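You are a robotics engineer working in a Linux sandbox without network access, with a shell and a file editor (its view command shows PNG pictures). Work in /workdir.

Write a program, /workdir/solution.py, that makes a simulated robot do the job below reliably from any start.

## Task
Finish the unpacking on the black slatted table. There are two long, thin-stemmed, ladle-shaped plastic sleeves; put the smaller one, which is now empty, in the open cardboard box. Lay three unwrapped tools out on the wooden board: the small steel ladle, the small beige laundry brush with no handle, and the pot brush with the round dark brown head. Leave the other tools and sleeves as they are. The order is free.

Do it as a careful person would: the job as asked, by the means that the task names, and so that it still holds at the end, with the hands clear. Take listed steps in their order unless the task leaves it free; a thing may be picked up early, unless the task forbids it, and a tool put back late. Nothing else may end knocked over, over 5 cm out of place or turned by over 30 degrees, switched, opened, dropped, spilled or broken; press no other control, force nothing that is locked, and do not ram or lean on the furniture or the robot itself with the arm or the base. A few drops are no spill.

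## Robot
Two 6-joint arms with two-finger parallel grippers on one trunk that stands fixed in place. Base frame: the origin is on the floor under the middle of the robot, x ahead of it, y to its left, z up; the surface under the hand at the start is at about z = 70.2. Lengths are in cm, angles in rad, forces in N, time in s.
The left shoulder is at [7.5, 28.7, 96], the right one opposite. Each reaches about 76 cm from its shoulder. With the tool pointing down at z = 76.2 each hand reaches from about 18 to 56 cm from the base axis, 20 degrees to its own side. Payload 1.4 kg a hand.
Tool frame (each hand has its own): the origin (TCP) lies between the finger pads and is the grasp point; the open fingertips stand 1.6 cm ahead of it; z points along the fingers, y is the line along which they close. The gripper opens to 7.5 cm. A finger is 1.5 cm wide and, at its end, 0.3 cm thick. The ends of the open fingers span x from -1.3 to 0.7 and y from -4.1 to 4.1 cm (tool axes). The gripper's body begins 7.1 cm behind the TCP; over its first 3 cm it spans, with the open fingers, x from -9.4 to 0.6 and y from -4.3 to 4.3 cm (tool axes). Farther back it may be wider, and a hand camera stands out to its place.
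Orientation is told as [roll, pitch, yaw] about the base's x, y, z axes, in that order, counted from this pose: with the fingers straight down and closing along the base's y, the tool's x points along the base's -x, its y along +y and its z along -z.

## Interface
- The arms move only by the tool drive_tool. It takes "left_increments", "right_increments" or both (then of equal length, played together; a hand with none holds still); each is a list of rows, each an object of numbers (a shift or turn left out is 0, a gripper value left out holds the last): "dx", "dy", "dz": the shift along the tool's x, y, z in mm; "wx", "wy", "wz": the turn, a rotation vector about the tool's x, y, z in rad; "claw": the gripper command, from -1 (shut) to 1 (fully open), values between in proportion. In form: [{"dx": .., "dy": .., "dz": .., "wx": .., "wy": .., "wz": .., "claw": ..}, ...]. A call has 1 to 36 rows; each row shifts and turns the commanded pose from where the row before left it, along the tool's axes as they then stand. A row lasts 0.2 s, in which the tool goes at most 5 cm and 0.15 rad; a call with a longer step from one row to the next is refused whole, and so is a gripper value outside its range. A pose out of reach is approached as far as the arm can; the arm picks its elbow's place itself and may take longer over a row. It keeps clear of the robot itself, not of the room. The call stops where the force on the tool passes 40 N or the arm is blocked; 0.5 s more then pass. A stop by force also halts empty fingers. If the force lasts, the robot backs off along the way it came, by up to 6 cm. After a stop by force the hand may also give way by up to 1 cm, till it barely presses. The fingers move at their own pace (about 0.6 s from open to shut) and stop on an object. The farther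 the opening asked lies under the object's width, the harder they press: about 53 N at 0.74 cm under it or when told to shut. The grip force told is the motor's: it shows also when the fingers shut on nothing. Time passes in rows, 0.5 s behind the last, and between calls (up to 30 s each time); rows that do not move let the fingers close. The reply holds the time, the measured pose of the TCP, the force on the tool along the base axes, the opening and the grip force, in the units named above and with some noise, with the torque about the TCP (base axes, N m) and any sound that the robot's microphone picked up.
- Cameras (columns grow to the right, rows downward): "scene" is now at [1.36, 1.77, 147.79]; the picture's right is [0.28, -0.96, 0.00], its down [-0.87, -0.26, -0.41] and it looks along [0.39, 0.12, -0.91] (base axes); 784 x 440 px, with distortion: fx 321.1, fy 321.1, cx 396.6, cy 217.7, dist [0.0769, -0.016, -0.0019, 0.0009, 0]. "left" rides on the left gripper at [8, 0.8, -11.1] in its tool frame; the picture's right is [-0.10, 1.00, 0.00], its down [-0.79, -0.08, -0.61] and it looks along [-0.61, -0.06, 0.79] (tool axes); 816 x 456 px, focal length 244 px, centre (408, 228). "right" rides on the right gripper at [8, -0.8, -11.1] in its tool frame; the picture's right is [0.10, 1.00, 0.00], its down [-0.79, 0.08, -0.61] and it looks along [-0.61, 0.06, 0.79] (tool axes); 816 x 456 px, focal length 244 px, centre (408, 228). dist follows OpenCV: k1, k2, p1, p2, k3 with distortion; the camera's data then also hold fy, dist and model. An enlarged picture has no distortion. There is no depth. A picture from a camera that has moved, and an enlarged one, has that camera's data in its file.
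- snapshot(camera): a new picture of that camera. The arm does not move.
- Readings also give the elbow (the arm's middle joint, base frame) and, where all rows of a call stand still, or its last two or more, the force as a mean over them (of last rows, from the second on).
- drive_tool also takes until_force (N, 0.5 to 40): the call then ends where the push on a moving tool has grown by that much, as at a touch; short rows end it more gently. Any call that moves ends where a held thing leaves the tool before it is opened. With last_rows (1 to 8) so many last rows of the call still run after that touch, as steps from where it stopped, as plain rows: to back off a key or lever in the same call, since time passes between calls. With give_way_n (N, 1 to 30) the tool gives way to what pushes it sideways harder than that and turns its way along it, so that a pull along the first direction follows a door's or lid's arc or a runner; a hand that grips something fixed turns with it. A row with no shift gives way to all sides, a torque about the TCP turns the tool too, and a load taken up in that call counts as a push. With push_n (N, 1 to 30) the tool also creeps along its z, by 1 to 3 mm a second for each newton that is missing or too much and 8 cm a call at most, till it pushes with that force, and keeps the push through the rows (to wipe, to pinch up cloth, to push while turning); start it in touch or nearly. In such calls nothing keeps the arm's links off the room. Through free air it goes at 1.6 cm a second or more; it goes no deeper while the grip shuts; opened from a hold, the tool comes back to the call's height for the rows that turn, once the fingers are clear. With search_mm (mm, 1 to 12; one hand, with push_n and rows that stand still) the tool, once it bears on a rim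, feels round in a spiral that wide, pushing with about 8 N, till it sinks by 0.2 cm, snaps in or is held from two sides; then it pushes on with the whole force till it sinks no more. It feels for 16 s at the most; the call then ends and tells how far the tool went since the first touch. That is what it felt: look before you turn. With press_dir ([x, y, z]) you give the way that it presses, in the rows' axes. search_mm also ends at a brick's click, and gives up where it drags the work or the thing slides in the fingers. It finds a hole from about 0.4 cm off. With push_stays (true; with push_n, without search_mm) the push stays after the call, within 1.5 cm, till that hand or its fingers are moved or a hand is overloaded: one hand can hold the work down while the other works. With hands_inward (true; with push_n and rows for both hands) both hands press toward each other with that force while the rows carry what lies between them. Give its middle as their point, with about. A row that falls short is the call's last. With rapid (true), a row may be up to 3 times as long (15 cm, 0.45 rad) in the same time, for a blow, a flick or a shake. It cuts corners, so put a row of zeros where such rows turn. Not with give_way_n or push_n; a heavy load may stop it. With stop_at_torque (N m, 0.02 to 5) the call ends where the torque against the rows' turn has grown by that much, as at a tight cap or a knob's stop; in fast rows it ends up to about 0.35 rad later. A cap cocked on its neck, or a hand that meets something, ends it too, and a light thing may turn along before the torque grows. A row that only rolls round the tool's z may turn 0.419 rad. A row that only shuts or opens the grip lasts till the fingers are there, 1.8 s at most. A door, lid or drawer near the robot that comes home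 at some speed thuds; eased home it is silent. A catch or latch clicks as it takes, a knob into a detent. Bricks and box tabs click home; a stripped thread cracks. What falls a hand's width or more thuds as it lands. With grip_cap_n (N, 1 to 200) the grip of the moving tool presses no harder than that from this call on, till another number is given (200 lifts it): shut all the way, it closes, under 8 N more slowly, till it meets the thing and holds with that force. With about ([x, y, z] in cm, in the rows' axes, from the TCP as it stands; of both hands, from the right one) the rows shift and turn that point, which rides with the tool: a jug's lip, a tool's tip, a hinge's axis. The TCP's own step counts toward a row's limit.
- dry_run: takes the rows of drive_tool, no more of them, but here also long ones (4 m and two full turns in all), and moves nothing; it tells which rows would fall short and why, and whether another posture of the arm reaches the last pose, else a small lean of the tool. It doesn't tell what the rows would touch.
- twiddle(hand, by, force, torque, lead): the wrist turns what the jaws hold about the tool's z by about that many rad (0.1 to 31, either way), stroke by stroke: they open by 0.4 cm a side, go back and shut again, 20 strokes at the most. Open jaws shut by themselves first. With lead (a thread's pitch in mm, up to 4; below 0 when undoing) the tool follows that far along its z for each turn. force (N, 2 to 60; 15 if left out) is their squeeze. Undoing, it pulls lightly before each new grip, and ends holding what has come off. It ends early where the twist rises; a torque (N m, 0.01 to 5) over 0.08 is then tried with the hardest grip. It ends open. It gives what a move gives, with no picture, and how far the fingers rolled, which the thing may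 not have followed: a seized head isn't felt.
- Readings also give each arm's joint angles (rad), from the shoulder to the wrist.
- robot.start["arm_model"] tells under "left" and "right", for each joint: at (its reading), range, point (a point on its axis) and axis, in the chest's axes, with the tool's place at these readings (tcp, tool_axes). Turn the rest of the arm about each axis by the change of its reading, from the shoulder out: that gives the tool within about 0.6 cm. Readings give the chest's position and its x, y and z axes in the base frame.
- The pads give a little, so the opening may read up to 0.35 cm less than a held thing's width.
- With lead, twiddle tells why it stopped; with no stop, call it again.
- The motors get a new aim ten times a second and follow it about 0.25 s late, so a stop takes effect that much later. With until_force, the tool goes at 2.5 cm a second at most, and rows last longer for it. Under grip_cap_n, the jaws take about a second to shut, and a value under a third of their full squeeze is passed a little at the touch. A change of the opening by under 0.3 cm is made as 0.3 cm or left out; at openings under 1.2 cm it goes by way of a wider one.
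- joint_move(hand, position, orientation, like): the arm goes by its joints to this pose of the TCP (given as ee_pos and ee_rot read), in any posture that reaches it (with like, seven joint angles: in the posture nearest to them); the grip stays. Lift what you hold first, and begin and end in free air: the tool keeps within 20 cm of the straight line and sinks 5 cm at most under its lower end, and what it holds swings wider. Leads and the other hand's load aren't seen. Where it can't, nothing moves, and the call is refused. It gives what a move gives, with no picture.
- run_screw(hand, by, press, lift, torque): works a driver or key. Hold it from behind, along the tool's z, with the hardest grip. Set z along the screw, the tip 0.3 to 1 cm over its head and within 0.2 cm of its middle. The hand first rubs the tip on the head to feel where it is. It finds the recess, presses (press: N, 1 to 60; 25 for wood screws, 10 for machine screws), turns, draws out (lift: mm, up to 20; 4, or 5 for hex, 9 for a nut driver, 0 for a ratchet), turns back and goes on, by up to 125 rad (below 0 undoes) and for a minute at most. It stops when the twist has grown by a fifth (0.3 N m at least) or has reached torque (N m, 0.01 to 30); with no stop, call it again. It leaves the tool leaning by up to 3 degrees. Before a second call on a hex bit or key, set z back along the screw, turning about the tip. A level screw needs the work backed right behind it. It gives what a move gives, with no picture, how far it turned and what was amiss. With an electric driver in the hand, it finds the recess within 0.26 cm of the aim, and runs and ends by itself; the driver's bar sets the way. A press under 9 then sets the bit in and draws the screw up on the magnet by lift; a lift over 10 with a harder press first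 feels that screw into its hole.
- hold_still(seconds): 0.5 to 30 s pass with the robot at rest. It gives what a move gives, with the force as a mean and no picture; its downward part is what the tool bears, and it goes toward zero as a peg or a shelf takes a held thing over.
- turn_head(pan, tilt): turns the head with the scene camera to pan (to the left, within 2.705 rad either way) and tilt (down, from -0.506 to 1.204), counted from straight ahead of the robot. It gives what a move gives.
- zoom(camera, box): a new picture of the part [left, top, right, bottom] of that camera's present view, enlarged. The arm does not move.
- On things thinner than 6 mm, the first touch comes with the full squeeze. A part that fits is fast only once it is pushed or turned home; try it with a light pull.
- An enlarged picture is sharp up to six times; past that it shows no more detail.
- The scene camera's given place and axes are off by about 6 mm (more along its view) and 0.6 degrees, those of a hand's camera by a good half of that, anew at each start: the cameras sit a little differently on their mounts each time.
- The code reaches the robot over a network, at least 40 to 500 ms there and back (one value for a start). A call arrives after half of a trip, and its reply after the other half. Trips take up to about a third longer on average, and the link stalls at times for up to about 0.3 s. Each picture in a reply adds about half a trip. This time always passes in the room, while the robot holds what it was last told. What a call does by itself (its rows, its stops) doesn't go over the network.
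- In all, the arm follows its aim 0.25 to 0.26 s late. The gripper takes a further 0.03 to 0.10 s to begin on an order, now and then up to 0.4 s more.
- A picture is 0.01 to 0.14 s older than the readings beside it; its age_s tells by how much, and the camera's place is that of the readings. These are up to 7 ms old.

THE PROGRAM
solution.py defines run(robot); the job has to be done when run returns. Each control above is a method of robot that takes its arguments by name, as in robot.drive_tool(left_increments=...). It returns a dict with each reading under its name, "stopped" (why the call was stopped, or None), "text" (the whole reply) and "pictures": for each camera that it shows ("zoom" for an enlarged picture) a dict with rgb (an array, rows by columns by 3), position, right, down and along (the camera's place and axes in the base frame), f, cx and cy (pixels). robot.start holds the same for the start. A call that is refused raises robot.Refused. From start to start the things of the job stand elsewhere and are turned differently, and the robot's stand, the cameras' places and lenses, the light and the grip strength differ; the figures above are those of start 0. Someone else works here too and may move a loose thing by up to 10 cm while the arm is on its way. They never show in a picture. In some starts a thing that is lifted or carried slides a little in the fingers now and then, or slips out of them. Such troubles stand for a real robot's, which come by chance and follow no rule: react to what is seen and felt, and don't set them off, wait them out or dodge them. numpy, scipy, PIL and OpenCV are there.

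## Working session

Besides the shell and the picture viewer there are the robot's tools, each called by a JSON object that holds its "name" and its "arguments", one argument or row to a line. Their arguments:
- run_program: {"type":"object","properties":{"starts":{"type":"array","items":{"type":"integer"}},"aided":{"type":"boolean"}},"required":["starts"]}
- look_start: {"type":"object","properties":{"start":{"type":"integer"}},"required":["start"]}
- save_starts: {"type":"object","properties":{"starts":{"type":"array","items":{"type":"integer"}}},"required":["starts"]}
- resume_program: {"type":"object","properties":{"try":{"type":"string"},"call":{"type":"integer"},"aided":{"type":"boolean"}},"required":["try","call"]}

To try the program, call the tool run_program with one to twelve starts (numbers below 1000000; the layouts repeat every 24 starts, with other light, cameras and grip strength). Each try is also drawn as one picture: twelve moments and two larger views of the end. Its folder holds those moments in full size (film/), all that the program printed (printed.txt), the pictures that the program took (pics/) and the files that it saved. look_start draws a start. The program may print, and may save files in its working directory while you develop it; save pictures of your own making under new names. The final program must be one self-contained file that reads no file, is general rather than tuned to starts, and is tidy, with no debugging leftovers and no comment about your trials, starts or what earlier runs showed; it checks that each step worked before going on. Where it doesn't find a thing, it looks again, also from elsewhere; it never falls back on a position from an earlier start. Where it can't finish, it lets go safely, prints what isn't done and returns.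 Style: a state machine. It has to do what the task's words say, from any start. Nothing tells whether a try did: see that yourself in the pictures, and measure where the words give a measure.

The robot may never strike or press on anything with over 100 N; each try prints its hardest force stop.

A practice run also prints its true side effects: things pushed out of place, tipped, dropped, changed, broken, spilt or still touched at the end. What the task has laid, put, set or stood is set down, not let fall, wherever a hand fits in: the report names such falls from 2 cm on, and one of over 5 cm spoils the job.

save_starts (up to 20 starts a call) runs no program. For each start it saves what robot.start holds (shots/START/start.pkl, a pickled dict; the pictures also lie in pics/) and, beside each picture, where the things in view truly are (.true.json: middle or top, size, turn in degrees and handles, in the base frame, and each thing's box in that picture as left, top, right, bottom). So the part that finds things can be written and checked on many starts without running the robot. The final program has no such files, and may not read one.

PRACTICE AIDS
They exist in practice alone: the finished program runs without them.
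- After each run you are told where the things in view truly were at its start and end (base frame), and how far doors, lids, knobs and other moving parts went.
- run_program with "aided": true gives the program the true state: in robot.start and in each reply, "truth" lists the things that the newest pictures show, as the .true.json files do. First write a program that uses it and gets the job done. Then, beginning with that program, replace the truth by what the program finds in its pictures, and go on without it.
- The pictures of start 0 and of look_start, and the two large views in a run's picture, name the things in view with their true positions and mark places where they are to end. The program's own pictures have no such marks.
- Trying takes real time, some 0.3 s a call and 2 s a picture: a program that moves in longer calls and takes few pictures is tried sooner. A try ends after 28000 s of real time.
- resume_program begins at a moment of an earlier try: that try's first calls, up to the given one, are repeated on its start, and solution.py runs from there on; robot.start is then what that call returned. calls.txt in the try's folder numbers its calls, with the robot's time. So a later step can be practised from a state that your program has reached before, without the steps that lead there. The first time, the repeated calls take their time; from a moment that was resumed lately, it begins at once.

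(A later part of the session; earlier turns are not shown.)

```bash
cd /workdir/dev && cat m5.py tail.py
```

```text
# ------------------------------------------------------------------ the state machine

class Job:
    """Each state is a method that does one step, checks it and returns the next state."""

    ORDER = ('laundry brush', 'ladle', 'sleeve', 'pot brush')
    TRIES = 8          # moves begun for any one thing
    TROUBLES = 25      # interruptions in all
    SCOUTS = 4         # searches for any one thing

    def __init__(self, robot):
        self.robot = robot
        self.arms = [Arm(robot, 'left'), Arm(robot, 'right')]
        self.head = Head(robot)
        self.world = World()
        self.tries, self.scouted = Counter(), Counter()
        self.troubles = 0
        self.plan = None
        self.seen = None    # the pose of the thing that is being taken, as the hand sees it
        self.load = None    # while a thing is held: (name, its pose as taken, the hand's frame then)
        self.swing = 0.0    # how far it has swung down in the fingers since
        self.balks = 0      # how often it would not go down where it was brought
        self.middle = None

    def run(self):
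        state = self.begin
        while state:
            try:
                state = state()
            except (Interrupted, self.robot.Refused) as trouble:
                print('Interrupted in %s: %s' % (state.__name__, trouble))
                self.troubles += 1
                if self.troubles > self.TROUBLES + 3:
                    state = self.report
                else:
                    state = self.recover if self.troubles < self.TROUBLES else self.finish

    @property
    def arm(self):
        return self.plan.hold.arm

    def travel(self, arm, frame):
        arm.follow(route(self.world, arm, frame, self.load))

    def park(self, but=None):
        """Swing the arms out of the way and out of the head's sight."""
        for arm in self.arms:
            swing = arm.side * max(1.2, arm.side * self.head.pan + 0.85)
            home = arm.forward(arm.stance(swing))
            if arm is not but and np.linalg.norm(arm.aim[0] - home[0]) > 1:
                self.travel(arm, arm.real(home))
                if arm.adrift:
                    arm.stand(swing)

    # -- getting to know the place

    def begin(self):
        for arm in self.arms:
            if arm.read[0][2] < 96:
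                arm.stand(arm.nearest(arm.read)[0])
        return self.orient

    def orient(self):
        """Turn the head until the board and the box are found, then face the work."""
        poses = self.world.poses
        for pan in (0.0, -0.7, 0.7, -1.4, 1.4):
            self.head.face(pan)
            self.park()
            view = [self.head.corrected(self.head.raw_overview())]
            for name, (distance, reach) in product(('board', 'box'), ((55, 55), (85, 35))):
                if name not in poses:
                    self.world.find(view, name, Pose(*distance * level(pan)[:2], 0), reach)
            if 'board' in poses and 'box' in poses:
                self.head.face(np.arctan2(*(poses['board'].at + poses['box'].at)[1::-1]))
                self.middle = Pose(*52 * level(self.head.pan)[:2], 0)
                return self.calibrate
        return self.finish

    def calibrate(self):
        """Show the board or the box to each hand and both to the head, and bring the views to agree."""
        poses, shots = self.world.poses, []
        for arm in self.arms:
            name = min(('board', 'box'), key=lambda n: np.linalg.norm(poses[n].at - arm.shoulder))
            pose, size = poses[name], BOARD if name == 'board' else BOX
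            offset = (pose.at - arm.shoulder)[:2]
            heading, distance = np.arctan2(*offset[::-1]), np.linalg.norm(offset)
            if distance > 75:
                continue
            depth = abs(level(heading - pose.yaw)[:2]) @ size[:2]
            lean = 0.7 * ramp(distance, 45, 70)
            above = pose.at + (size[2] + 12) * UP - (depth - 7) * level(heading)
            arm.open(5.0)
            self.travel(arm, (above, tool_axes(heading, lean)))
            picture = arm.raw_picture()
            arm.mount = -midway_of_fingers(picture, arm.read, arm.opening)
            shots.append((arm, name, picture, arm.read, refine([picture], name, refine([picture], name, pose)[1])[1]))
            self.park()
        before = dict(poses)
        self.head.raw_overview()
        for name in ('board', 'box'):
            picture = self.head.raw_close_up(poses[name].at + 4 * UP)
            seen = self.world.find([self.head.corrected(p) for p in (self.head.wide, picture)], name)
            if not seen or seen.distance(before[name]) > 2:
                raise Interrupted('the %s has moved' % name)
            shots.append((self.head, name, picture, None, seen))
        poses.update(calibrate(self.head, self.arms, {name: poses[name] for name in ('board', 'box')}, shots))
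        return self.survey

    def survey(self):
        """With the arms out of the way, find everything anew."""
        self.park()
        pictures = self.head.pictures()
        for name in MODELS:
            if not self.world.find(pictures, name, self.middle, 55) and name in GRIPS:
                self.world.poses.pop(name, None)
        self.world.map_table(pictures, self.middle)
        return self.choose

    def scout(self):
        """Look for what the head can't see with the hand cameras, from all round."""
        missing = [name for name in self.ORDER if name not in self.world.poses]
        self.scouted.update(missing)
        for arm in sorted(self.arms, key=lambda arm: -arm.side * self.head.pan):
            arm.open(7.5)
            for swing, tucked in product((1.2, 0.4, -0.3, -0.9), (False, True)):
                self.travel(arm, arm.forward(arm.stance(arm.side * swing, tucked)))
                picture, below = arm.picture(), Pose(*arm.frame[0][:2], 0)
                if [name for name in missing if self.world.find([picture], name, below, 30)]:
                    return self.choose
            self.park()
        return self.choose

    # -- deciding

    def choose(self):
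        todo = [name for name in self.ORDER if not self.world.in_place(name)]
        if 'laundry brush' in todo and self.may_try('laundry brush') and self.world.poses['laundry brush'].roll:
            return self.tip_over
        if any(self.adopt_plan(name, daring) for daring in (0.0, 0.3) for name in todo):
            return self.approach
        lost = any(name not in self.world.poses and self.scouted[name] < self.SCOUTS for name in todo)
        return self.scout if lost else self.finish

    def may_try(self, name):
        return name in self.world.poses and self.tries[name] < self.TRIES

    def adopt_plan(self, name, daring=0.0):
        ready = self.may_try(name) and not self.world.poses[name].roll
        plan = ready and Planner(self.world, self.arms, name, daring).plan()
        if plan:
            self.plan = plan
            self.tries[name] += 1
        return plan

    def replan(self):
        """Find a place for what the hand holds: its goal if that can be reached, else bare table."""
        name, pose, _ = self.load
        self.tries[name] += 1
        if self.tries[name] > self.TRIES + 2:
            return self.finish
        holds = [(1, 0, self.plan.hold)]
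        planners = (Planner(self.world, self.arms, name, daring) for daring in (0.0, 0.3))
        plans = (not self.swing and planner.pair_up(pose, holds, planner.targets) or planner.relay(pose, holds)
                 for planner in planners)
        self.plan = next(filter(None, plans), self.plan._replace(target=pose))
        return self.carry

    # -- moving one thing

    def pick_frame(self, height=0.0):
        plan = self.plan
        return moved(hold_frame(plan.name, self.seen, plan.hold, plan.drag), height * UP)

    def put_frame(self, height=0.0):
        _, pose, frame = self.load
        return moved(ride(frame, pose, self.plan.target), height * UP)

    def approach(self):
        self.seen = self.world.poses[self.plan.name]
        self.park(but=self.arm)
        self.arm.open(7.5)
        self.travel(self.arm, self.pick_frame(6.0))
        return self.align

    def look_closely(self):
        """Find the thing in the hand's picture; the brushes are bulky enough to show their height too."""
        name, picture = self.plan.name, self.arm.picture()
        bulky, resting = name.endswith('brush'), self.world.poses[name]
        play = 0.04 if name == 'pot brush' and name in self.world.laid - self.world.fallen else 0.8
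        seen = bulky and fit_in_space(picture, name, self.seen, play)
        if not seen:
            seen = resting = self.world.find([picture], name, lenience=0.12)
            if seen and name == 'laundry brush' and not seen.roll:    # too round from here to tell its turn
                seen = seen._replace(yaw=self.seen.yaw)
                seen = fit_in_space(picture, name, seen, play) or seen
            elif seen and name == 'pot brush':
                seen = fit_in_space(picture, name, seen, play)
        if not seen:
            raise Interrupted('the hand does not see the %s' % name)
        self.seen = seen
        self.world.poses[name] = seen._replace(z=resting.z, pitch=resting.pitch)

    def align(self):
        """Come down over the thing in steps, looking at it from the hand each time."""
        name, planned = self.plan.name, self.seen
        for step, height in enumerate((6.0, 3.4, 3.4, 3.4)):
            expected = self.seen
            self.arm.settle(self.pick_frame(height), tries=3 if step else 1)
            self.look_closely()
            found = self.world.poses[name]
            if found.roll:
                return self.tip_over
            if found.distance(planned) > 4 or abs(wrap(found.yaw - planned.yaw)) > 0.4 or found.z != planned.z:
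                return self.approach if self.adopt_plan(name) else self.survey
            if self.arm.ease(self.pick_frame()) < -0.25 and self.adopt_plan(name):
                return self.approach
            if step and self.seen.distance(expected) < 0.6:
                break
        self.arm.settle(self.pick_frame(3.4))
        return self.drag if self.plan.drag else self.grasp

    def grasp(self):
        name, arm, grip = self.plan.name, self.arm, GRIPS[self.plan.name]
        goal = self.pick_frame()
        arm.open(grip.opening)
        arm.settle(goal, tries=5, within=0.25)
        off = arm.frame[0] - goal[0]
        if off[2] > 1.1:
            raise Interrupted('the fingers did not get down round the %s' % name)
        if off[2] < -0.5 and self.world.poses[name].pitch:
            raise Interrupted('the fingers went down to what lies under the %s' % name)
        arm.relax()
        if name == 'sleeve':
            self.world.expect_crumpled_sleeve()
            arm.pinch(grip.force)
        else:
            arm.shut(grip.force)
        if not grip.widths[0] < arm.opening < grip.widths[1]:
            raise Interrupted('the fingers closed to %.1f cm on the %s' % (arm.opening, name))
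        self.square_up()
        sideways = goal[1][:, 1]
        taken = self.seen._replace(z=self.world.poses[name].z)
        self.load = name, taken, moved(goal, off - (off @ sideways) * sideways)
        arm.top_pace = LADEN_PACE
        return self.carry

    def square_up(self):
        """Note that the closing fingers have turned the thing square to them."""
        hold, gripped = squared(self.plan.hold), [self.plan.hold.place, 0, 0]
        turned = self.seen._replace(yaw=self.seen.yaw + self.plan.hold.heading - hold.heading)
        x, y, _ = turned.at + self.seen.outward(gripped) - turned.outward(gripped)
        self.seen, self.plan = turned._replace(x=x, y=y), self.plan._replace(hold=hold)

    def drag(self):
        """Press lightly on the brush or hook it, and draw it over the table."""
        (_, name, hold, target, drag), arm = self.plan, self.arm
        start, end = self.pick_frame(), list(drag_frames(name, self.seen, target, hold, drag))[-1]
        arm.open(drag.opening)
        if drag.beyond:
            arm.settle(start, tries=4, within=0.25)
            arm.relax()
        else:
            arm.press_on(start)
        shift = (end[0] - start[0]) * [1, 1, 0]
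        arm.nudge(shift * (1 + 1.0 / np.linalg.norm(shift)), start[1] @ turn_between(start[1], end[1]))
        arm.nudge(5 * UP - 0.7 * shift / np.linalg.norm(shift))
        self.world.poses[name] = target
        return self.survey

    def tip_over(self):
        """Push the laundry brush flat where it has landed on its edge."""
        name = 'laundry brush'
        self.tries[name] += 1
        stroke = Planner(self.world, self.arms, name, 0.3).stroke(self.world.poses[name])
        if not stroke:
            return self.choose
        _, arm, start, end = stroke
        self.park(but=arm)
        arm.open(STROKE_OPENING)
        self.travel(arm, moved(start, 3 * UP))
        arm.settle(start)
        arm.nudge(end[0] - start[0])
        arm.nudge(4 * UP)
        return self.survey

    def holding(self):
        low, high = GRIPS[self.load[0]].widths
        return self.arm.squeeze > 0.5 and 0.7 * low < self.arm.opening < high + 0.5

    def retake(self):
        """Put back what resists being lifted and close the fingers on it anew."""
        self.tries[self.plan.name] += 1
        self.arm.settle(self.pick_frame(), tries=2, within=0.3)
        self.load, self.arm.top_pace = None, FREE_PACE
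        return self.grasp

    def carry(self):
        name = self.plan.name
        hover = self.put_frame(18.0 if name == 'pot brush' or self.plan.target.z == BOX_FLOOR else 5.0)
        self.travel(self.arm, hover)
        if not self.holding():
            raise Interrupted('the %s is no longer in the hand' % name)
        if self.swing:
            return self.lay_down
        if name == 'pot brush' and self.has_swung() or self.destination_moved():
            return self.replan
        return self.set_down

    def has_swung(self):
        """Look whether the pot brush hangs head down in the fingers; if so, note how it is held now."""
        (name, pose, taken), now, hold = self.load, self.arm.frame, self.plan.hold
        picture = reposed(self.arm.picture(), now[0], taken[1] @ now[1].T, taken[0] - now[0])
        self.swing, place = swing_of_pot_brush(picture, pose, hold.place)
        self.load = name, pose, moved(taken, (place - hold.place) * pose.axes[:, 0])
        self.plan = self.plan._replace(hold=hold._replace(place=place))
        return self.swing > 0

    def destination_moved(self):
        """Look whether the board or box under the target is still where it was."""
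        if self.plan.target.z not in (BOX_FLOOR, BOARD_TOP):
            return False
        picture = self.head.corrected(self.head.raw_overview())
        self.arm.blot_out(picture)
        return self.world.has_moved([picture], 'box' if self.plan.name == 'sleeve' else 'board')

    def lay_down(self):
        """Stand the hanging brush on its head, then draw the handle back and down till it lies flat."""
        arm, target, (position, axes) = self.arm, self.plan.target, self.put_frame()
        rim, across = target.outward([7.6, 0, 0.9]), level(target.yaw - np.pi / 2)
        righting = np.clip(self.swing - 1.2, 0, 0.6)
        frames = [(rim + turn(share * (righting - self.swing) * across) @ (position - rim) - 0.7 * share * UP,
                   turn(share * righting * across) @ axes) for share in np.linspace(1, 0, 16)]
        self.travel(arm, moved(frames[0], 3 * UP))
        arm.follow([arm.nearest(arm.reckoned(frame)) for frame in frames], FINE_PACE)
        self.swing = 0.0
        return self.set_down

    def set_down(self):
        name, arm = self.plan.name, self.arm
        if self.plan.target.z == BOX_FLOOR:
            above = arm.frame[0][2] - self.put_frame()[0][2]
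            arm.settle(self.put_frame(np.clip(above, 2.0, 15.0)), tries=1, within=0.5)
        arm.settle(self.put_frame(2.0), tries=2, within=0.3)
        arm.settle(self.put_frame(0.6 if name == 'sleeve' else -0.3), tries=4, within=0.3)
        arm.relax()
        if self.destination_moved():
            return self.replan
        if arm.frame[0][2] > self.put_frame()[0][2] + (2.5 if name == 'sleeve' else 1.7):
            self.balks += 1
            raise Interrupted('the %s does not come down to its place' % name)
        self.let_go()
        self.world.poses[name] = self.plan.target
        self.world.laid.add(name)
        self.world.fallen.discard(name)
        return self.look_in_box if self.plan.target.z == BOX_FLOOR else self.survey

    def look_in_box(self):
        """See from above that the sleeve stayed behind, since the box's wall may hide it from the head."""
        self.arm.follow(self.arm.line(self.arm.aim, 16 * UP))
        self.world.boxed = shows_in_box([self.arm.picture()], self.world.poses['box'])
        return self.survey

    def let_go(self):
        self.load, self.swing, self.balks, self.arm.top_pace = None, 0.0, 0, FREE_PACE
        self.arm.open(max(GRIPS[self.plan.name].release, self.arm.opening))
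        self.arm.nudge(4 * UP)

    # -- trouble and the end

    def recover(self):
        if self.middle is None:
            return self.begin
        if self.world.table is None:
            self.park()
            return self.calibrate
        if self.load:
            self.arm.note(self.robot.hold_still(seconds=1.0))
            if self.holding():
                return self.go_on
            self.world.fallen |= {self.plan.name} & set(TOOLS)
        if self.plan:
            self.let_go()
        return self.survey

    def go_on(self):
        """Carry on after a stop with the thing still in the hand; more slowly if it met with force."""
        name, arm = self.plan.name, self.arm
        jammed, arm.jammed = arm.jammed, False
        if jammed:
            arm.top_pace = max(CREEP_PACE, arm.top_pace / 5)
        barely_lifted = np.linalg.norm(arm.frame[0] - self.load[2][0]) < 6
        if barely_lifted and self.tries[name] < self.TRIES and (jammed or name != 'sleeve'):
            return self.retake
        if self.balks > 1:
            self.put_back()
            return self.survey
        if name == 'sleeve' and np.hypot(*(arm.frame[0] - self.put_frame()[0])[:2]) < 5:
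            return self.set_down
        arm.nudge(2 * UP)
        return self.replan

    def put_back(self):
        self.plan = self.plan._replace(target=self.load[1])
        self.travel(self.arm, self.put_frame(0.3))
        self.let_go()

    def finish(self):
        """Put back what is still held and take the hands away."""
        if self.load:
            self.put_back()
        self.park()
        return self.report

    def report(self):
        ready = 'board' in self.world.poses and 'box' in self.world.poses
        left = [name for name in self.ORDER if not (ready and self.world.in_place(name))]
        print('Not done: %s.' % ', '.join(left) if left else 'Done: the sleeve is in the box, the tools on the board.')


def run(robot):
    Job(robot).run()


# ---- dev logging
import pickle as _pk, time as _tm
_N={'board':'wooden board','box':'dispatch carton','sleeve':'sauce ladle sleeve','ladle':'sauce ladle','laundry brush':'laundry brush','pot brush':'coir pot brush','cup':'paper cup'}
class _Spy:
    def __init__(s,r): s._r=r; s.start=r.start; s.Refused=r.Refused; s.truth={}; s.t=0; s.calls=0; s.t0=_tm.time(); s.see(r.start)
    def see(s,r):
        s.t=r.get('time',s.t)
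        for t in r.get('truth') or []:
            if t['name']=='laundry brush' and any(u['name']=='laundry brush sleeve' and np.hypot(*np.subtract(u['centre'],t['centre'])[:2])<2.5 for u in r['truth']): continue
            if t['name'] in('flat brush','shoe brush'): continue
            o=s.truth.get(t['name'])
            if o and 'sleeve' not in t['name'] and t['name'] not in('sauce ladle','laundry brush','coir pot brush') and np.linalg.norm(np.subtract(o['centre'],t['centre']))>.25: _log('SHIFT',t['name'],_f(np.subtract(t['centre'],o['centre'])),r.get('right_ee_pos'),r.get('left_ee_pos'))
            s.truth[t['name']]=t
        return r
    def __getattr__(s,k):
        def f(**kw):
            if s.t>1100 or _tm.time()-s.t0>3600: raise RuntimeError('watchdog')
            s.calls+=1; r=s.see(getattr(s._r,k)(**kw))
            if 'out of reach' in r.get('text',''): _log('TEXT',[l for l in r['text'].split('\n') if 'out of reach' in l][0][:200])
            return r
        return f
_L=[];_P=[];_S=[None];_pics={}
def _log(*a): _L.append('%3d %5.1f '%(_S[0].calls,_S[0].t)+' '.join(str(x) for x in a))
def _f(v,d=1): return '['+' '.join('%.*f'%(d,x) for x in v)+']'
def _terr(name,pose):
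    t=_S[0].truth.get(_N[name])
    if not t or not pose: return ''
    c=np.array(t['centre'][:2]); y=np.radians(t.get('yaw',0))
    if name=='sleeve':
        k=np.array(t['corners']); a=(k[0]+k[1])/2; b=(k[2]+k[3])/2; c=((a+b)/2)[:2]; y=np.arctan2(*(a-b)[1::-1])
    if name=='pot brush' and t['tilt']>10: c=c+.47*level(y)[:2]
    return 'err '+_f([*(pose.at[:2]-c),np.degrees(wrap(pose.yaw-y,MODELS[name].period))])
def _keep(p):
    k=id(p['rgb'])
    if k not in _pics: _pics[k]=(p['rgb'],len(_pics),cv2.imencode('.jpg',p['rgb'],[1,95])[1],cv2.imencode('.png',p['clear'])[1])
    return {**{a:b for a,b in p.items() if a not in('rgb','clear')},'id':_pics[k][1]}
def _patch():
    f0=World.find; b0=World.best_of; sc=[]
    def best_of(s,*a): r=b0(s,*a); sc.append(round(r[0],2)); return r
    def find(s,pictures,name,*a,**k):
        sc.clear(); last=s.poses.get(name); ps=dict(s.poses); r=f0(s,pictures,name,*a,**k)
        _P.append(dict(pics=[_keep(p) for p in pictures],name=name,last=last and tuple(last),found=r and tuple(r),truth=dict(_S[0].truth),poses={n:tuple(p) for n,p in ps.items()}))
        _log('  find#%d'%(len(_P)-1),'hand' if pictures[0]['position'][2]<135 else 'head',name,sc,r and _f([r.x,r.y,np.degrees(r.yaw),r.z]),_terr(name,r)); return r
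    World.find=find; World.best_of=best_of
    s0=Arm.settle
    def settle(s,goal,*a,**k):
        s0(s,goal,*a,**k); p,R=s.frame; _log('    settle',_f(goal[0]),'off tool-xy/z',_f([(p-goal[0])@np.cross(goal[1][:,1],UP),(p-goal[0])@goal[1][:,1],(p-goal[0])[2]],2),'rot',_f(np.degrees(turn_between(goal[1],R))),'lag',_f(s.read[0]-s.aim[0]))
    Arm.settle=settle
    m0=World.has_moved
    def hm(s,pictures,name):
        sc.clear(); last=s.poses[name]; st=map_around(pictures,name,last,4,.15).match(name,last,[last.yaw],.9,blur=1.5)[0][0]; r=m0(s,pictures,name); n=s.poses[name]
        _P.append(dict(pics=[_keep(p) for p in pictures],name=name,last=tuple(last),found=tuple(n),truth=dict(_S[0].truth),poses={}))
        _log('  moved#%d'%(len(_P)-1),name,'stays %.2f'%st,sc,'MOVED' if r else '',_terr(name,n)); return r
    World.has_moved=hm
    w0=swing_of_pot_brush
    def sw(p,pose,place):
        r=w0(p,pose,place); _P.append(dict(pics=[_keep(p)],name='swing',last=tuple(pose),found=r,place=place,truth=dict(_S[0].truth))); t=_S[0].truth.get(_N['pot brush']) or {}
        _log('  swing#%d'%(len(_P)-1),_f([np.degrees(r[0]),r[1]]),'true tilt',t.get('tilt')); return r
    globals()['swing_of_pot_brush']=sw
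    g0=fit_in_space
    def fis(p,n,f,pl): g=g0(p,n,f,pl); _P.append(dict(pics=[_keep(p)],name=n,last=tuple(f),found=g and tuple(g),truth=dict(_S[0].truth),poses={})); _log('  fit#%d'%(len(_P)-1),g and _f([g.x,g.y,np.degrees(g.yaw),g.z,np.degrees(g.pitch)]),_terr(n,g)); return g
    globals()['fit_in_space']=fis
    h0=Arm.shut
    def shut(s,f): h0(s,f); _log('    shut',s.opening)
    Arm.shut=shut
    p0=Arm.pinch
    def pinch(s,f): p0(s,f); _log('    shut pinch',s.opening,s.squeeze)
    Arm.pinch=pinch
    for n in 'begin orient calibrate survey scout choose replan approach align grasp drag tip_over retake carry lay_down set_down look_in_box recover go_on finish'.split():
        def mk(n,g):
            def st(s):
                t=_tm.process_time(); _log(n.upper()); r=g(s)
                if n in('choose','replan','align') and s.plan and r.__name__ in('approach','carry'):
                    p=s.plan; _log('  plan',p.name,('hook%.1f'%p.drag.beyond if p.drag.beyond else 'drag') if p.drag else '',p.hold.arm.hand,'merit %.2f place %.1f head %.0f lean %.0f'%(p.merit,p.hold.place,np.degrees(p.hold.heading),np.degrees(p.hold.lean)),'->',_f([p.target.x,p.target.y,np.degrees(wrap(p.target.yaw)),p.target.z]),'cpu %.1f'%(_tm.process_time()-t))
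                if n=='look_in_box': _log('  boxed',s.world.boxed)
                if n=='calibrate':
                    _log('  head',_f(s.head.offset[:3]),_f(np.degrees(s.head.offset[3:]),2),*[a.hand+_f(a.shift,2)+_f(np.degrees(a.twist))+'%.2f'%a.mount for a in s.arms],*[k+_terr(k,s.world.poses[k]) for k in('board','box')])
                return r
            st.__name__=n; return st
        setattr(Job,n,mk(n,getattr(Job,n)))
    c0=calibrate
    def cal(head,arms,poses,shots):
        _P.append(dict(name='cal',poses={n:tuple(p) for n,p in poses.items()},truth=dict(_S[0].truth),mounts=[a.mount for a in arms],wide=_keep(head.wide),shots=[('head' if o is head else o.hand,n,_keep(p),r,tuple(f)) for o,n,p,r,f in shots]))
        return c0(head,arms,poses,shots)
    globals()['calibrate']=cal
def run(robot):
    _S[0]=_Spy(robot); _patch(); pr=print
    globals()['print']=lambda *a:(_log('PRINT',*a),pr(*a))
    try: Job(_S[0]).run()
    finally:
        _log('real %.0f s'%(_tm.time()-_S[0].t0)); open('log.txt','w').write('\n'.join(_L)+'\n'); _pk.dump((_P,{v[1]:v[2:] for v in _pics.values()}),open('finds.pkl','wb'))
```

{"name": "run_program", "arguments": {
  "starts": [65,66,67,68,69,70,71,72,74,75,76,77],
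  "aided": true
}}

```text
start 65: the program ran to its end; ended at 369 s after 184 calls; force stops 0; side effects: none; picture: runs/053_start65/film.png
truly, at the start (base frame, cm): sauce ladle sleeve middle [54.9, -8.5, 70.9]; dispatch carton middle [29.7, 11.8, 76.7], turned -90.0 degrees; sauce ladle middle [31.1, -17.0, 70.8], turned -21.0 degrees; wooden board middle [35.0, -33.0, 71.3], turned 0.0 degrees; laundry brush middle [59.4, -27.6, 71.4], turned -21.0 degrees; coir pot brush middle [72.7, 22.1, 74.6], turned 16.0 degrees; paper cup middle [50.5, -45.0, 75.8], turned -90.0 degrees
truly, at the end (base frame, cm): sauce ladle sleeve middle [30.4, 11.1, 71.8]; dispatch carton middle [29.7, 11.8, 76.7], turned -90.0 degrees; sauce ladle middle [36.2, -27.8, 73.0], turned -5.0 degrees; wooden board middle [35.0, -33.0, 71.3], turned 0.0 degrees; laundry brush middle [27.9, -33.7, 73.6], turned -100.0 degrees; coir pot brush middle [37.9, -37.0, 74.0], turned 14.0 degrees; paper cup middle [50.5, -45.0, 75.8], turned -90.0 degrees
Done: the sleeve is in the box, the tools on the board.

start 66: the program ran to its end; ended at 476 s after 212 calls; force stops 0; side effects: none; picture: runs/053_start66/film.png
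truly, at the start (base frame, cm): sauce ladle sleeve middle [59.9, -3.5, 70.9]; dispatch carton middle [31.9, 15.1, 76.7], turned -82.0 degrees; sauce ladle middle [46.6, -13.8, 70.8], turned -172.0 degrees; wooden board middle [40.0, -28.0, 71.3], turned 0.0 degrees; laundry brush middle [64.2, -22.3, 71.4], turned -95.0 degrees; paper cup middle [55.5, -40.0, 75.8], turned -90.0 degrees
truly, at the end (base frame, cm): sauce ladle sleeve middle [32.4, 17.7, 72.1]; dispatch carton middle [31.9, 15.1, 76.7], turned -82.0 degrees; sauce ladle middle [40.1, -23.3, 73.0], turned -173.0 degrees; wooden board middle [40.0, -28.0, 71.3], turned 0.0 degrees; laundry brush middle [38.7, -28.4, 73.6], turned -11.0 degrees; coir pot brush middle [43.8, -33.3, 74.0], turned 14.0 degrees
Interrupted in align: the hand does not see the laundry brush
Done: the sleeve is in the box, the tools on the board.

start 67: the program ran to its end; ended at 321 s after 171 calls; force stops 0; side effects: none; picture: runs/053_start67/film.png
truly, at the start (base frame, cm): sauce ladle sleeve middle [54.9, -8.5, 70.9]; dispatch carton middle [32.7, 16.6, 76.7], turned 84.0 degrees; sauce ladle middle [23.8, -13.6, 70.6], turned 12.0 degrees; wooden board middle [35.0, -33.0, 71.3], turned 0.0 degrees; laundry brush middle [55.0, -30.1, 71.4], turned -123.0 degrees; coir pot brush middle [72.7, 22.1, 74.6], turned 16.0 degrees; paper cup middle [50.5, -45.0, 75.8], turned -90.0 degrees
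truly, at the end (base frame, cm): sauce ladle sleeve middle [32.8, 18.5, 71.8]; dispatch carton middle [32.7, 16.6, 76.7], turned 84.0 degrees; sauce ladle middle [36.1, -28.6, 73.0], turned -7.0 degrees; wooden board middle [35.0, -33.0, 71.3], turned 0.0 degrees; laundry brush middle [28.5, -34.3, 73.6], turned 164.0 degrees; coir pot brush middle [37.4, -38.6, 74.0], turned 15.0 degrees; paper cup middle [50.5, -45.0, 75.8], turned -90.0 degrees
Done: the sleeve is in the box, the tools on the board.

start 68: the program ran to its end; ended at 418 s after 204 calls; force stops 0; side effects: none; picture: runs/053_start68/film.png
truly, at the start (base frame, cm): sauce ladle sleeve middle [59.9, -3.5, 70.9]; dispatch carton middle [36.5, 15.9, 76.7], turned 165.0 degrees; sauce ladle middle [29.3, -7.7, 70.6], turned -8.0 degrees; wooden board middle [40.0, -28.0, 71.3], turned 0.0 degrees; laundry brush middle [66.8, -22.6, 71.4], turned -41.0 degrees; coir pot brush middle [77.7, 27.1, 74.6], turned 16.0 degrees; paper cup middle [55.5, -40.0, 75.8], turned -90.0 degrees
truly, at the end (base frame, cm): sauce ladle sleeve middle [40.2, 15.3, 71.7]; dispatch carton middle [36.5, 15.9, 76.7], turned 165.0 degrees; sauce ladle middle [41.6, -23.3, 73.0], turned -5.0 degrees; wooden board middle [40.0, -28.0, 71.3], turned 0.0 degrees; laundry brush middle [39.4, -28.2, 73.6], turned -20.0 degrees; coir pot brush middle [43.2, -33.0, 74.0], turned 14.0 degrees
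Interrupted in carry: stopped in row 6 (right hand): the held thing left the tool; the commanded pose is now the measured one
Done: the sleeve is in the box, the tools on the board.

start 69: the program ran to its end; ended at 381 s after 200 calls; force stops 0; side effects: none; picture: runs/053_start69/film.png
truly, at the start (base frame, cm): sauce ladle sleeve middle [54.9, -8.5, 70.9]; dispatch carton middle [35.3, 15.5, 76.7], turned 168.0 degrees; sauce ladle middle [23.8, -15.8, 70.6], turned -20.0 degrees; wooden board middle [35.0, -33.0, 71.3], turned 0.0 degrees; laundry brush middle [64.6, -30.3, 71.4], turned -68.0 degrees; coir pot brush middle [72.7, 22.1, 74.6], turned 16.0 degrees; paper cup middle [50.5, -45.0, 75.8], turned -90.0 degrees
truly, at the end (base frame, cm): sauce ladle sleeve middle [38.5, 15.2, 71.7]; dispatch carton middle [34.4, 15.6, 76.7], turned 169.0 degrees; sauce ladle middle [34.9, -28.4, 73.0], turned -5.0 degrees; wooden board middle [35.0, -33.0, 71.3], turned 0.0 degrees; laundry brush middle [28.0, -33.5, 73.6], turned 164.0 degrees; coir pot brush middle [35.8, -37.9, 74.0], turned 14.0 degrees; paper cup middle [50.5, -45.0, 75.8], turned -90.0 degrees
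Done: the sleeve is in the box, the tools on the board.

start 70: the program ran to its end; ended at 459 s after 238 calls; force stops 0; side effects: none; picture: runs/053_start70/film.png
truly, at the start (base frame, cm): sauce ladle sleeve middle [59.9, -3.5, 70.9]; dispatch carton middle [34.1, 16.1, 76.7], turned 92.0 degrees; sauce ladle middle [34.0, -12.3, 70.8], turned -21.0 degrees; wooden board middle [40.0, -28.0, 71.3], turned 0.0 degrees; laundry brush middle [68.5, -31.9, 71.4], turned -178.0 degrees; coir pot brush middle [77.7, 27.1, 74.6], turned 16.0 degrees; paper cup middle [55.5, -40.0, 75.8], turned -90.0 degrees
truly, at the end (base frame, cm): sauce ladle sleeve middle [33.6, 18.0, 71.8]; dispatch carton middle [34.1, 16.1, 76.7], turned 92.0 degrees; sauce ladle middle [41.9, -23.6, 73.0], turned -7.0 degrees; wooden board middle [40.0, -28.0, 71.3], turned 0.0 degrees; laundry brush middle [33.8, -28.7, 73.6], turned -149.0 degrees; coir pot brush middle [40.1, -33.1, 74.0], turned 18.0 degrees
Interrupted in carry: stopped in row 9 (left hand): the held thing left the tool; the commanded pose is now the measured one
Done: the sleeve is in the box, the tools on the board.

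start 71: the program ran to its end; ended at 314 s after 161 calls; force stops 0; side effects: none; picture: runs/053_start71/film.png
truly, at the start (base frame, cm): sauce ladle sleeve middle [54.9, 1.5, 70.9]; dispatch carton middle [35.3, 19.8, 76.7], turned 3.0 degrees; sauce ladle middle [28.5, -7.7, 70.8], turned -179.0 degrees; wooden board middle [35.0, -23.0, 71.3], turned 0.0 degrees; laundry brush middle [69.4, -15.3, 71.4], turned 109.0 degrees; coir pot brush middle [72.7, 32.1, 74.6], turned 16.0 degrees; paper cup middle [50.5, -35.0, 75.8], turned -90.0 degrees
truly, at the end (base frame, cm): sauce ladle sleeve middle [36.6, 20.3, 71.9]; dispatch carton middle [34.4, 19.6, 76.7], turned 4.0 degrees; sauce ladle middle [34.0, -28.4, 73.0], turned 174.0 degrees; wooden board middle [35.0, -23.0, 71.3], turned 0.0 degrees; laundry brush middle [33.6, -24.1, 73.6], turned 168.0 degrees; coir pot brush middle [38.0, -20.0, 74.0], turned -19.0 degrees
Done: the sleeve is in the box, the tools on the board.

start 72: the program ran to its end; ended at 360 s after 175 calls; force stops 0; side effects: none; picture: runs/053_start72/film.png
truly, at the start (base frame, cm): sauce ladle sleeve middle [59.9, -3.5, 70.9]; dispatch carton middle [34.7, 16.8, 76.7], turned -90.0 degrees; sauce ladle middle [28.4, -12.7, 70.6], turned -1.0 degrees; wooden board middle [40.0, -28.0, 71.3], turned 0.0 degrees; laundry brush middle [61.0, -27.5, 71.4], turned -155.0 degrees; coir pot brush middle [77.7, 27.1, 74.6], turned 16.0 degrees; paper cup middle [55.5, -40.0, 75.8], turned -90.0 degrees
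truly, at the end (base frame, cm): sauce ladle sleeve middle [36.4, 17.2, 71.8]; dispatch carton middle [34.7, 16.8, 76.7], turned -90.0 degrees; sauce ladle middle [40.9, -22.7, 73.0], turned -7.0 degrees; wooden board middle [40.0, -28.0, 71.3], turned 0.0 degrees; laundry brush middle [32.5, -27.6, 73.6], turned 168.0 degrees; coir pot brush middle [40.4, -31.6, 74.0], turned 11.0 degrees
Done: the sleeve is in the box, the tools on the board.

start 74: the program ran to its end; ended at 432 s after 195 calls; force stops 0; side effects: none; picture: runs/053_start74/film.png
truly, at the start (base frame, cm): sauce ladle sleeve middle [54.9, -3.5, 70.9]; dispatch carton middle [29.7, 16.8, 76.7], turned -90.0 degrees; sauce ladle middle [29.5, -14.2, 70.8], turned 180.0 degrees; wooden board middle [35.0, -28.0, 71.3], turned 0.0 degrees; laundry brush middle [57.7, -28.2, 71.4], turned -120.0 degrees; coir pot brush middle [72.7, 27.1, 74.6], turned 16.0 degrees; paper cup middle [50.5, -40.0, 75.8], turned -90.0 degrees
truly, at the end (base frame, cm): sauce ladle sleeve middle [30.3, 15.9, 71.9]; dispatch carton middle [29.7, 16.8, 76.7], turned -90.0 degrees; sauce ladle middle [34.9, -32.3, 73.0], turned 173.0 degrees; wooden board middle [35.0, -28.0, 71.3], turned 0.0 degrees; laundry brush middle [32.6, -27.0, 73.6], turned 163.0 degrees; coir pot brush middle [38.1, -22.5, 74.0], turned -14.0 degrees
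Done: the sleeve is in the box, the tools on the board.

start 75: the program ran to its end; ended at 372 s after 176 calls; force stops 0; side effects: none; picture: runs/053_start75/film.png
truly, at the start (base frame, cm): sauce ladle sleeve middle [54.9, -8.5, 70.9]; dispatch carton middle [31.6, 15.2, 76.7], turned -78.0 degrees; sauce ladle middle [23.5, -15.7, 70.6], turned -8.0 degrees; wooden board middle [35.0, -33.0, 71.3], turned 0.0 degrees; laundry brush middle [66.5, -25.4, 71.4], turned -26.0 degrees; coir pot brush middle [72.7, 22.1, 74.6], turned 16.0 degrees; paper cup middle [50.5, -45.0, 75.8], turned -90.0 degrees
truly, at the end (base frame, cm): sauce ladle sleeve middle [32.1, 17.0, 71.8]; dispatch carton middle [31.6, 15.2, 76.7], turned -78.0 degrees; sauce ladle middle [36.8, -27.8, 73.0], turned -7.0 degrees; wooden board middle [35.0, -33.0, 71.3], turned 0.0 degrees; laundry brush middle [28.0, -32.5, 73.6], turned -75.0 degrees; coir pot brush middle [35.4, -37.4, 74.0], turned 14.0 degrees; paper cup middle [50.5, -45.0, 75.8], turned -90.0 degrees
Done: the sleeve is in the box, the tools on the board.

start 76: the program ran to its end; ended at 379 s after 177 calls; force stops 0; side effects: none; picture: runs/053_start76/film.png
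truly, at the start (base frame, cm): sauce ladle sleeve middle [59.9, -3.5, 70.9]; dispatch carton middle [37.3, 12.5, 76.7], turned -178.0 degrees; sauce ladle middle [29.0, -10.5, 70.6], turned -16.0 degrees; wooden board middle [40.0, -28.0, 71.3], turned 0.0 degrees; laundry brush middle [66.4, -22.5, 71.4], turned -175.0 degrees; coir pot brush middle [77.7, 27.1, 74.6], turned 16.0 degrees; paper cup middle [55.5, -40.0, 75.8], turned -90.0 degrees
truly, at the end (base frame, cm): sauce ladle sleeve middle [38.9, 13.9, 71.9]; dispatch carton middle [37.3, 12.5, 76.7], turned -178.0 degrees; sauce ladle middle [38.9, -27.8, 73.0], turned 36.0 degrees; wooden board middle [40.0, -28.0, 71.3], turned 0.0 degrees; laundry brush middle [33.3, -24.8, 73.6], turned 138.0 degrees; coir pot brush middle [42.9, -32.2, 74.0], turned 16.0 degrees
Interrupted in carry: stopped in row 2 (right hand): the held thing left the tool; the commanded pose is now the measured one
Done: the sleeve is in the box, the tools on the board.

start 77: the program ran to its end; ended at 472 s after 206 calls; force stops 0; side effects: none; picture: runs/053_start77/film.png
truly, at the start (base frame, cm): sauce ladle sleeve middle [59.9, -3.5, 70.9]; dispatch carton middle [38.2, 21.4, 76.7], turned 79.0 degrees; sauce ladle middle [33.1, -9.5, 70.8], turned 19.0 degrees; wooden board middle [40.0, -28.0, 71.3], turned 0.0 degrees; laundry brush middle [67.9, -30.1, 71.4], turned -179.0 degrees; coir pot brush middle [77.7, 27.1, 74.6], turned 16.0 degrees; paper cup middle [55.5, -40.0, 75.8], turned -90.0 degrees
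truly, at the end (base frame, cm): sauce ladle sleeve middle [38.1, 20.9, 71.8]; dispatch carton middle [38.2, 21.4, 76.7], turned 79.0 degrees; sauce ladle middle [40.5, -23.0, 73.0], turned -7.0 degrees; wooden board middle [40.0, -28.0, 71.3], turned 0.0 degrees; laundry brush middle [34.2, -27.6, 73.6], turned -160.0 degrees; coir pot brush middle [40.5, -31.8, 74.0], turned 12.0 degrees
Interrupted in carry: stopped in row 6 (right hand): the held thing left the tool; the commanded pose is now the measured one
Done: the sleeve is in the box, the tools on the board.
```

```bash
cd /workdir/dev && python3 ends.py 053 && cat ends.py | head -40
```

```text
# end state of each start of a run, from the last survey's zooms: ends.py runprefix
import sys,glob,json,cv2,numpy as np
from util import sheet
from m import *
ims=[]
for d in sorted(sum((glob.glob('/workdir/runs/%s*'%a) for a in sys.argv[1:]),[]),key=lambda d:(d.split('/')[-1][:3],int(d.split('start')[1]))):
    fs=sorted(glob.glob(d+'/pics/*_zoom.png'))[-4:]; ps=[]
    for f in [sorted(glob.glob(d+'/pics/*_scene.png'))[-1]]+fs:
        p={k:np.array(v) if isinstance(v,list) else v for k,v in json.load(open(f[:-3]+'json')).items()}
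        p['rgb']=cv2.imread(f)[:,:,::-1].copy(); p['clear']=np.full(p['rgb'].shape[:2],255,np.uint8); p['cast']=np.ones(3,np.float32); ps.append(p)
    far=abs(np.arctan2(*ps[0]['along'][1::-1]))>.5
    v=Map(ps,np.array([5,-100]) if far else np.array([18,-52]),np.array([100,0]) if far else np.array([88,48]),TABLE+2,.2)
    im=np.uint8(255*(np.clip(v.rgb,0,255)/255)**.7); im=cv2.resize(np.ascontiguousarray(im.transpose(1,0,2)[::-1,::-1]),(500,350),interpolation=cv2.INTER_AREA)
    cv2.putText(im,d.split('start')[1],(4,24),0,.8,(255,255,0),2); ims.append(im)
sheet(ims,'a',3)
```

View /workdir/pics/a.png

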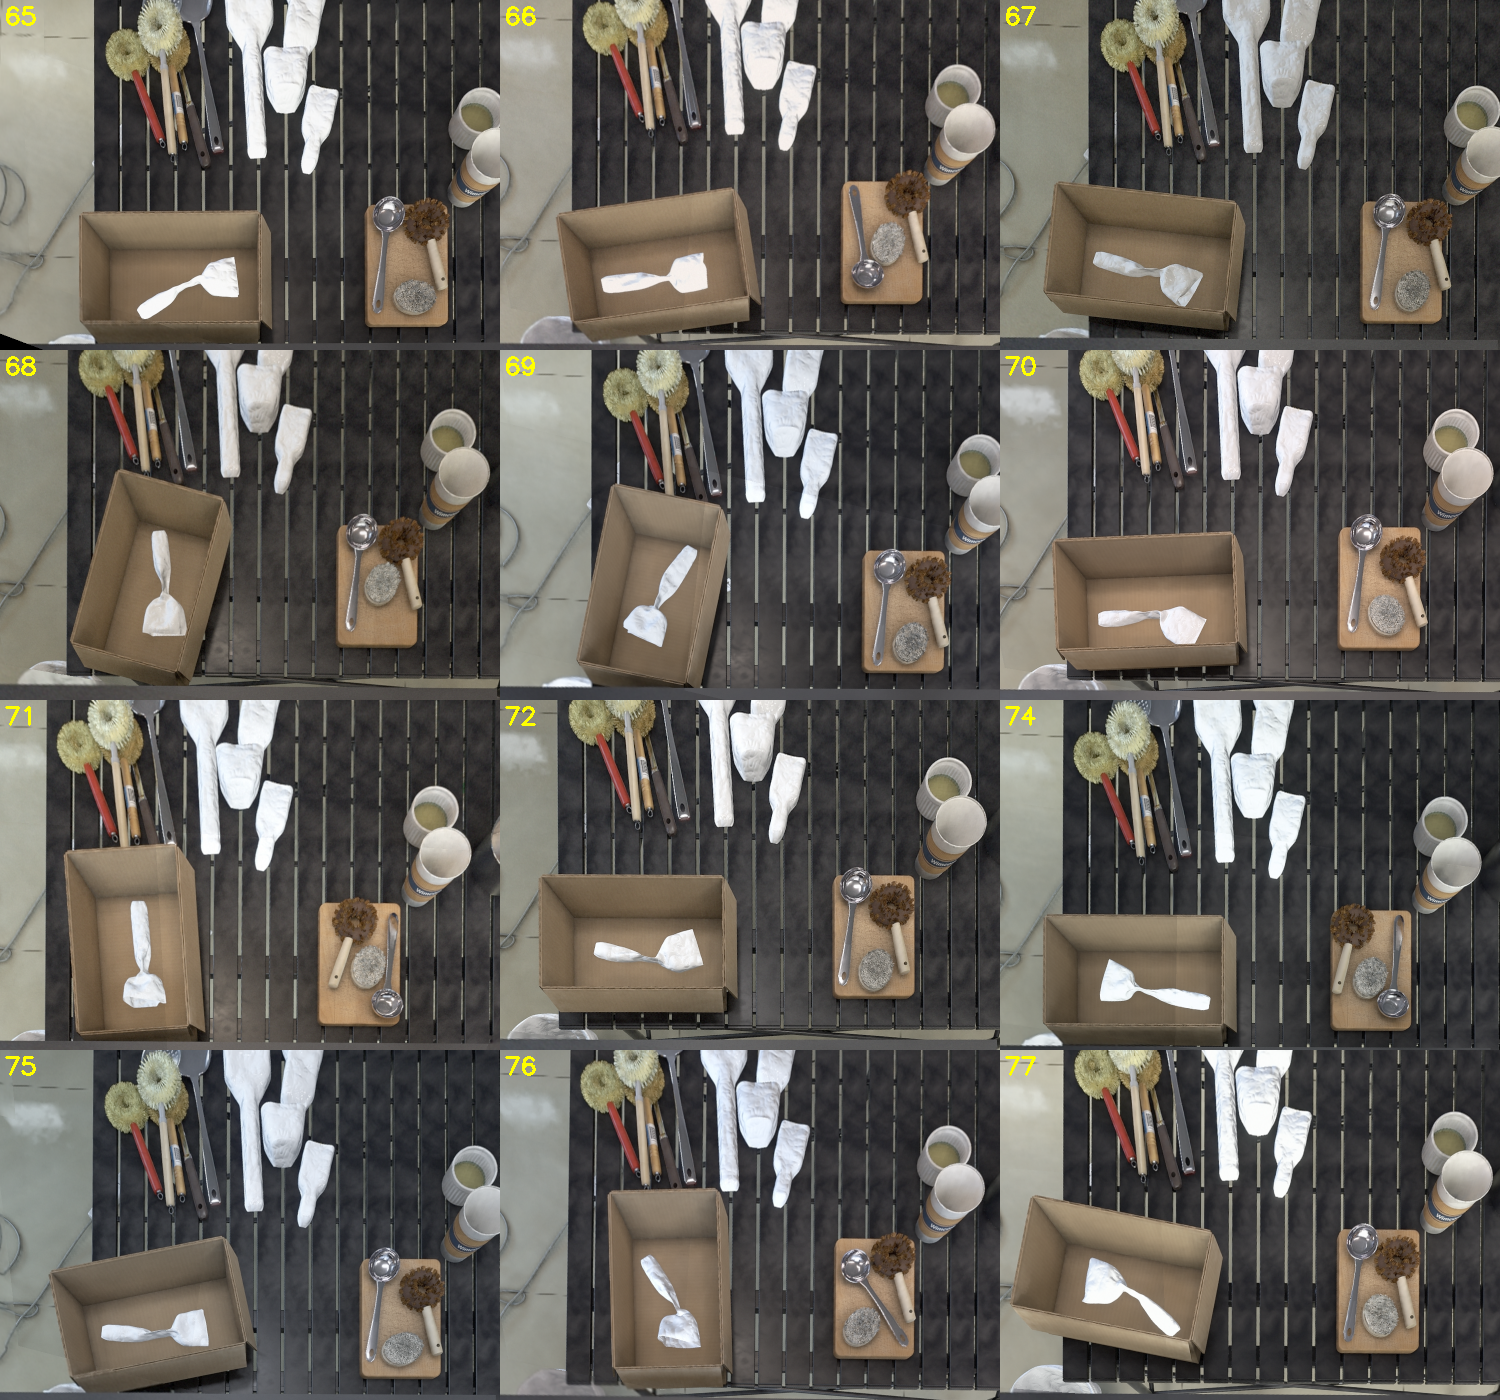

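```bash
cd /workdir/dev && cat br.sh lg.sh; sh br.sh 053_start66 170 | head -90
```

```text
# brief
grep -E "plan|PRINT|swing|MOVED|real|shut|TEXT|SHIFT|SCOUT|head \[" /workdir/runs/$1/log.txt | sed 's/  */ /g' | cut -c1-${2:-190}
# usage: lg.sh run from to  (call range)
awk -v a=${2:-0} -v b=${3:-9999} '$1>=a && $1<=b' /workdir/runs/$1/log.txt | grep -v "head \(board\|box\|cup\)" | sed 's/off tool-xy\/z/off/; s/  */ /g' | cut -c1-${4:-150}
 16 40.3 head [-0.1 -0.3 -0.2] [0.33 -0.25 0.14] left[-0.10 0.15 -0.15][-1.0 0.5 -1.6]-0.02 right[-0.09 -0.16 0.14][2.7 -3.5 -1.3]-0.01 boarderr [0.5 -0.5 -0.5] boxerr [1
 21 40.3 plan laundry brush drag right merit 0.88 place 0.0 head -57 lean 35 -> [62.0 -23.0 40.1 70.2] cpu 0.9
 29 90.0 PRINT Interrupted in align: the hand does not see the laundry brush
 37 102.6 plan laundry brush drag right merit 0.81 place 0.0 head -118 lean 35 -> [58.0 -27.0 122.4 70.2] cpu 1.8
 60 150.6 plan laundry brush right merit 0.92 place 0.0 head 180 lean 28 -> [39.3 -28.6 165.9 72.4] cpu 0.4
 71 177.8 shut 6.29
 84 198.9 plan ladle right merit 0.56 place 0.5 head 180 lean 20 -> [40.2 -23.5 -174.1 72.4] cpu 0.7
 97 228.0 shut 1.53
110 247.4 plan sleeve right merit 0.34 place -2.0 head 0 lean 41 -> [32.9 16.4 83.9 70.8] cpu 0.3
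125 279.6 shut pinch 0.2 1.7
147 325.9 plan pot brush left merit 0.61 place -6.2 head 0 lean 54 -> [40.0 -11.0 0.0 70.2] cpu 3.4
162 368.8 shut 1.88
166 386.0 swing#66 [0.0 -6.2] true tilt 2
182 413.3 plan pot brush right merit 0.58 place -6.2 head 0 lean 0 -> [43.6 -33.4 13.6 72.4] cpu 0.9
195 441.4 shut 1.89
198 453.6 swing#76 [0.0 -6.2] true tilt 2
212 473.5 PRINT Done: the sleeve is in the box, the tools on the board.
212 473.5 real 989 s
```

```bash
cd /workdir/dev && for s in 65 66 67 68 69 70 71 72 74 75 76 77; do echo "== $s"; grep -h "head \[" ../runs/053_start$s/log.txt | cut -c1-200; grep -h -c SHIFT ../runs/053_start$s/log.txt;  grep -h "SHIFT\|boxed\|SCOUT\|RETAKE\|LAY_DOWN\|TIP" ../runs/053_start$s/log.txt | cut -c1-150; done
```

```text
== 65
 16  35.1   head [-0.2 0.1 -0.3] [-0.08 -0.39 -0.05] left[0.13 -0.08 -0.53][1.7 -0.9 1.4]0.18 right[-0.08 -0.07 -0.14][2.2 2.3 -2.0]0.11 boarderr [-0.0 0.2 0.5] boxerr [0.2 0.7 0.5]
0
117 237.9   boxed True
== 66
 16  40.3   head [-0.1 -0.3 -0.2] [0.33 -0.25 0.14] left[-0.10 0.15 -0.15][-1.0 0.5 -1.6]-0.02 right[-0.09 -0.16 0.14][2.7 -3.5 -1.3]-0.01 boarderr [0.5 -0.5 -0.5] boxerr [1.1 0.2 0.2]
0
140 316.2   boxed True
== 67
 16  32.2   head [0.3 0.1 -0.4] [-0.14 0.66 -0.11] left[0.05 0.26 -0.01][-5.1 -0.1 -2.2]0.04 right[0.09 -0.03 -0.06][1.5 -1.5 0.2]-0.09 boarderr [-0.1 -1.0 -0.4] boxerr [0.8 -0.8 -0.3]
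0
108 208.0   boxed True
== 68
 20  47.2   head [0.0 0.2 -0.8] [-0.29 0.33 0.02] left[0.07 -0.04 -0.65][-1.3 -1.1 -3.6]0.08 right[0.13 0.02 -0.58][0.3 -0.3 -3.2]0.27 boarderr [-0.0 -0.2 -0.7] boxerr [0.7 -0.3 -0.5]
0
138 283.0   boxed True
== 69
 16  34.9   head [-0.0 0.2 -2.1] [-0.31 0.08 -0.22] left[0.19 -0.05 -0.47][-0.6 -3.3 0.0]0.07 right[0.12 -0.05 -0.46][0.0 -1.9 1.8]-0.14 boarderr [-0.0 -0.5 -0.1] boxerr [0.8 0.6 -0.4]
1
134 262.4   boxed True
155 301.5 SHIFT dispatch carton [-0.5 0.0 0.0] [17.2, -58.87, 101.02] [57.36, 5.22, 96.81]
== 70
 16  36.1   head [0.2 -0.0 -1.4] [0.13 0.18 0.22] left[-0.05 0.24 -0.10][-2.2 1.9 -3.6]-0.25 right[0.18 -0.14 -0.07][2.8 -2.5 0.6]0.02 boarderr [0.6 -1.0 -0.8] boxerr [0.7 0.4 -0.0]
0
133 260.3   boxed True
== 71
 16  36.1   head [-0.3 0.2 -0.1] [-0.33 -0.40 -0.19] left[0.20 -0.06 -0.78][1.0 -4.1 -0.1]0.07 right[-0.06 -0.15 -0.04][0.8 -1.9 0.5]0.03 boarderr [-0.0 -0.1 -0.0] boxerr [-0.2 0.6 0.0]
1
120 240.6   boxed True
142 278.6 SHIFT dispatch carton [-0.6 -0.1 0.0] [17.4, -58.96, 100.94] [61.46, 12.26, 93.81]
== 72
 16  38.0   head [0.1 0.2 -0.3] [-0.34 0.26 -0.20] left[0.07 0.02 -0.23][2.3 -1.7 0.2]0.03 right[0.11 -0.00 -0.20][0.2 1.6 4.0]-0.07 boarderr [0.5 0.6 0.3] boxerr [0.6 1.5 0.0]
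0
100 221.4   boxed True
== 74
 16  38.7   head [0.0 -0.2 -0.7] [0.48 0.13 -0.37] left[0.16 -0.02 -0.58][-0.9 -1.0 1.4]-0.31 right[-0.22 0.04 0.13][-2.9 -1.2 -2.9]0.03 boarderr [-0.0 0.8 -0.0] boxerr [0.4 0.8 0.1]
0
126 286.4   boxed True
== 75
 16  36.3   head [0.1 -0.2 -1.2] [0.41 -0.01 -0.02] left[0.04 0.12 -0.23][-2.5 -2.2 -4.3]0.27 right[-0.07 -0.07 0.12][3.1 -3.0 1.6]0.17 boarderr [0.5 0.0 -0.1] boxerr [0.7 0.9 -0.5]
0
110 238.5   boxed True
== 76
 16  36.9   head [0.1 -0.4 -1.1] [0.66 0.10 -0.11] left[0.04 0.07 -0.43][-1.7 0.6 -1.2]-0.08 right[-0.15 0.04 -0.14][-1.6 -1.8 0.2]0.14 boarderr [-0.3 -0.1 -0.6] boxerr [0.6 0.2 -0.2]
0
112 245.0   boxed True
== 77
 16  37.9   head [0.1 -0.1 0.3] [0.02 -0.03 -0.06] left[0.03 0.12 0.19][-2.4 -0.0 0.8]-0.03 right[-0.10 -0.08 -0.04][0.8 1.7 -0.1]0.03 boarderr [0.0 0.1 -0.3] boxerr [0.8 0.6 -0.1]
0
114 271.7   boxed True
```

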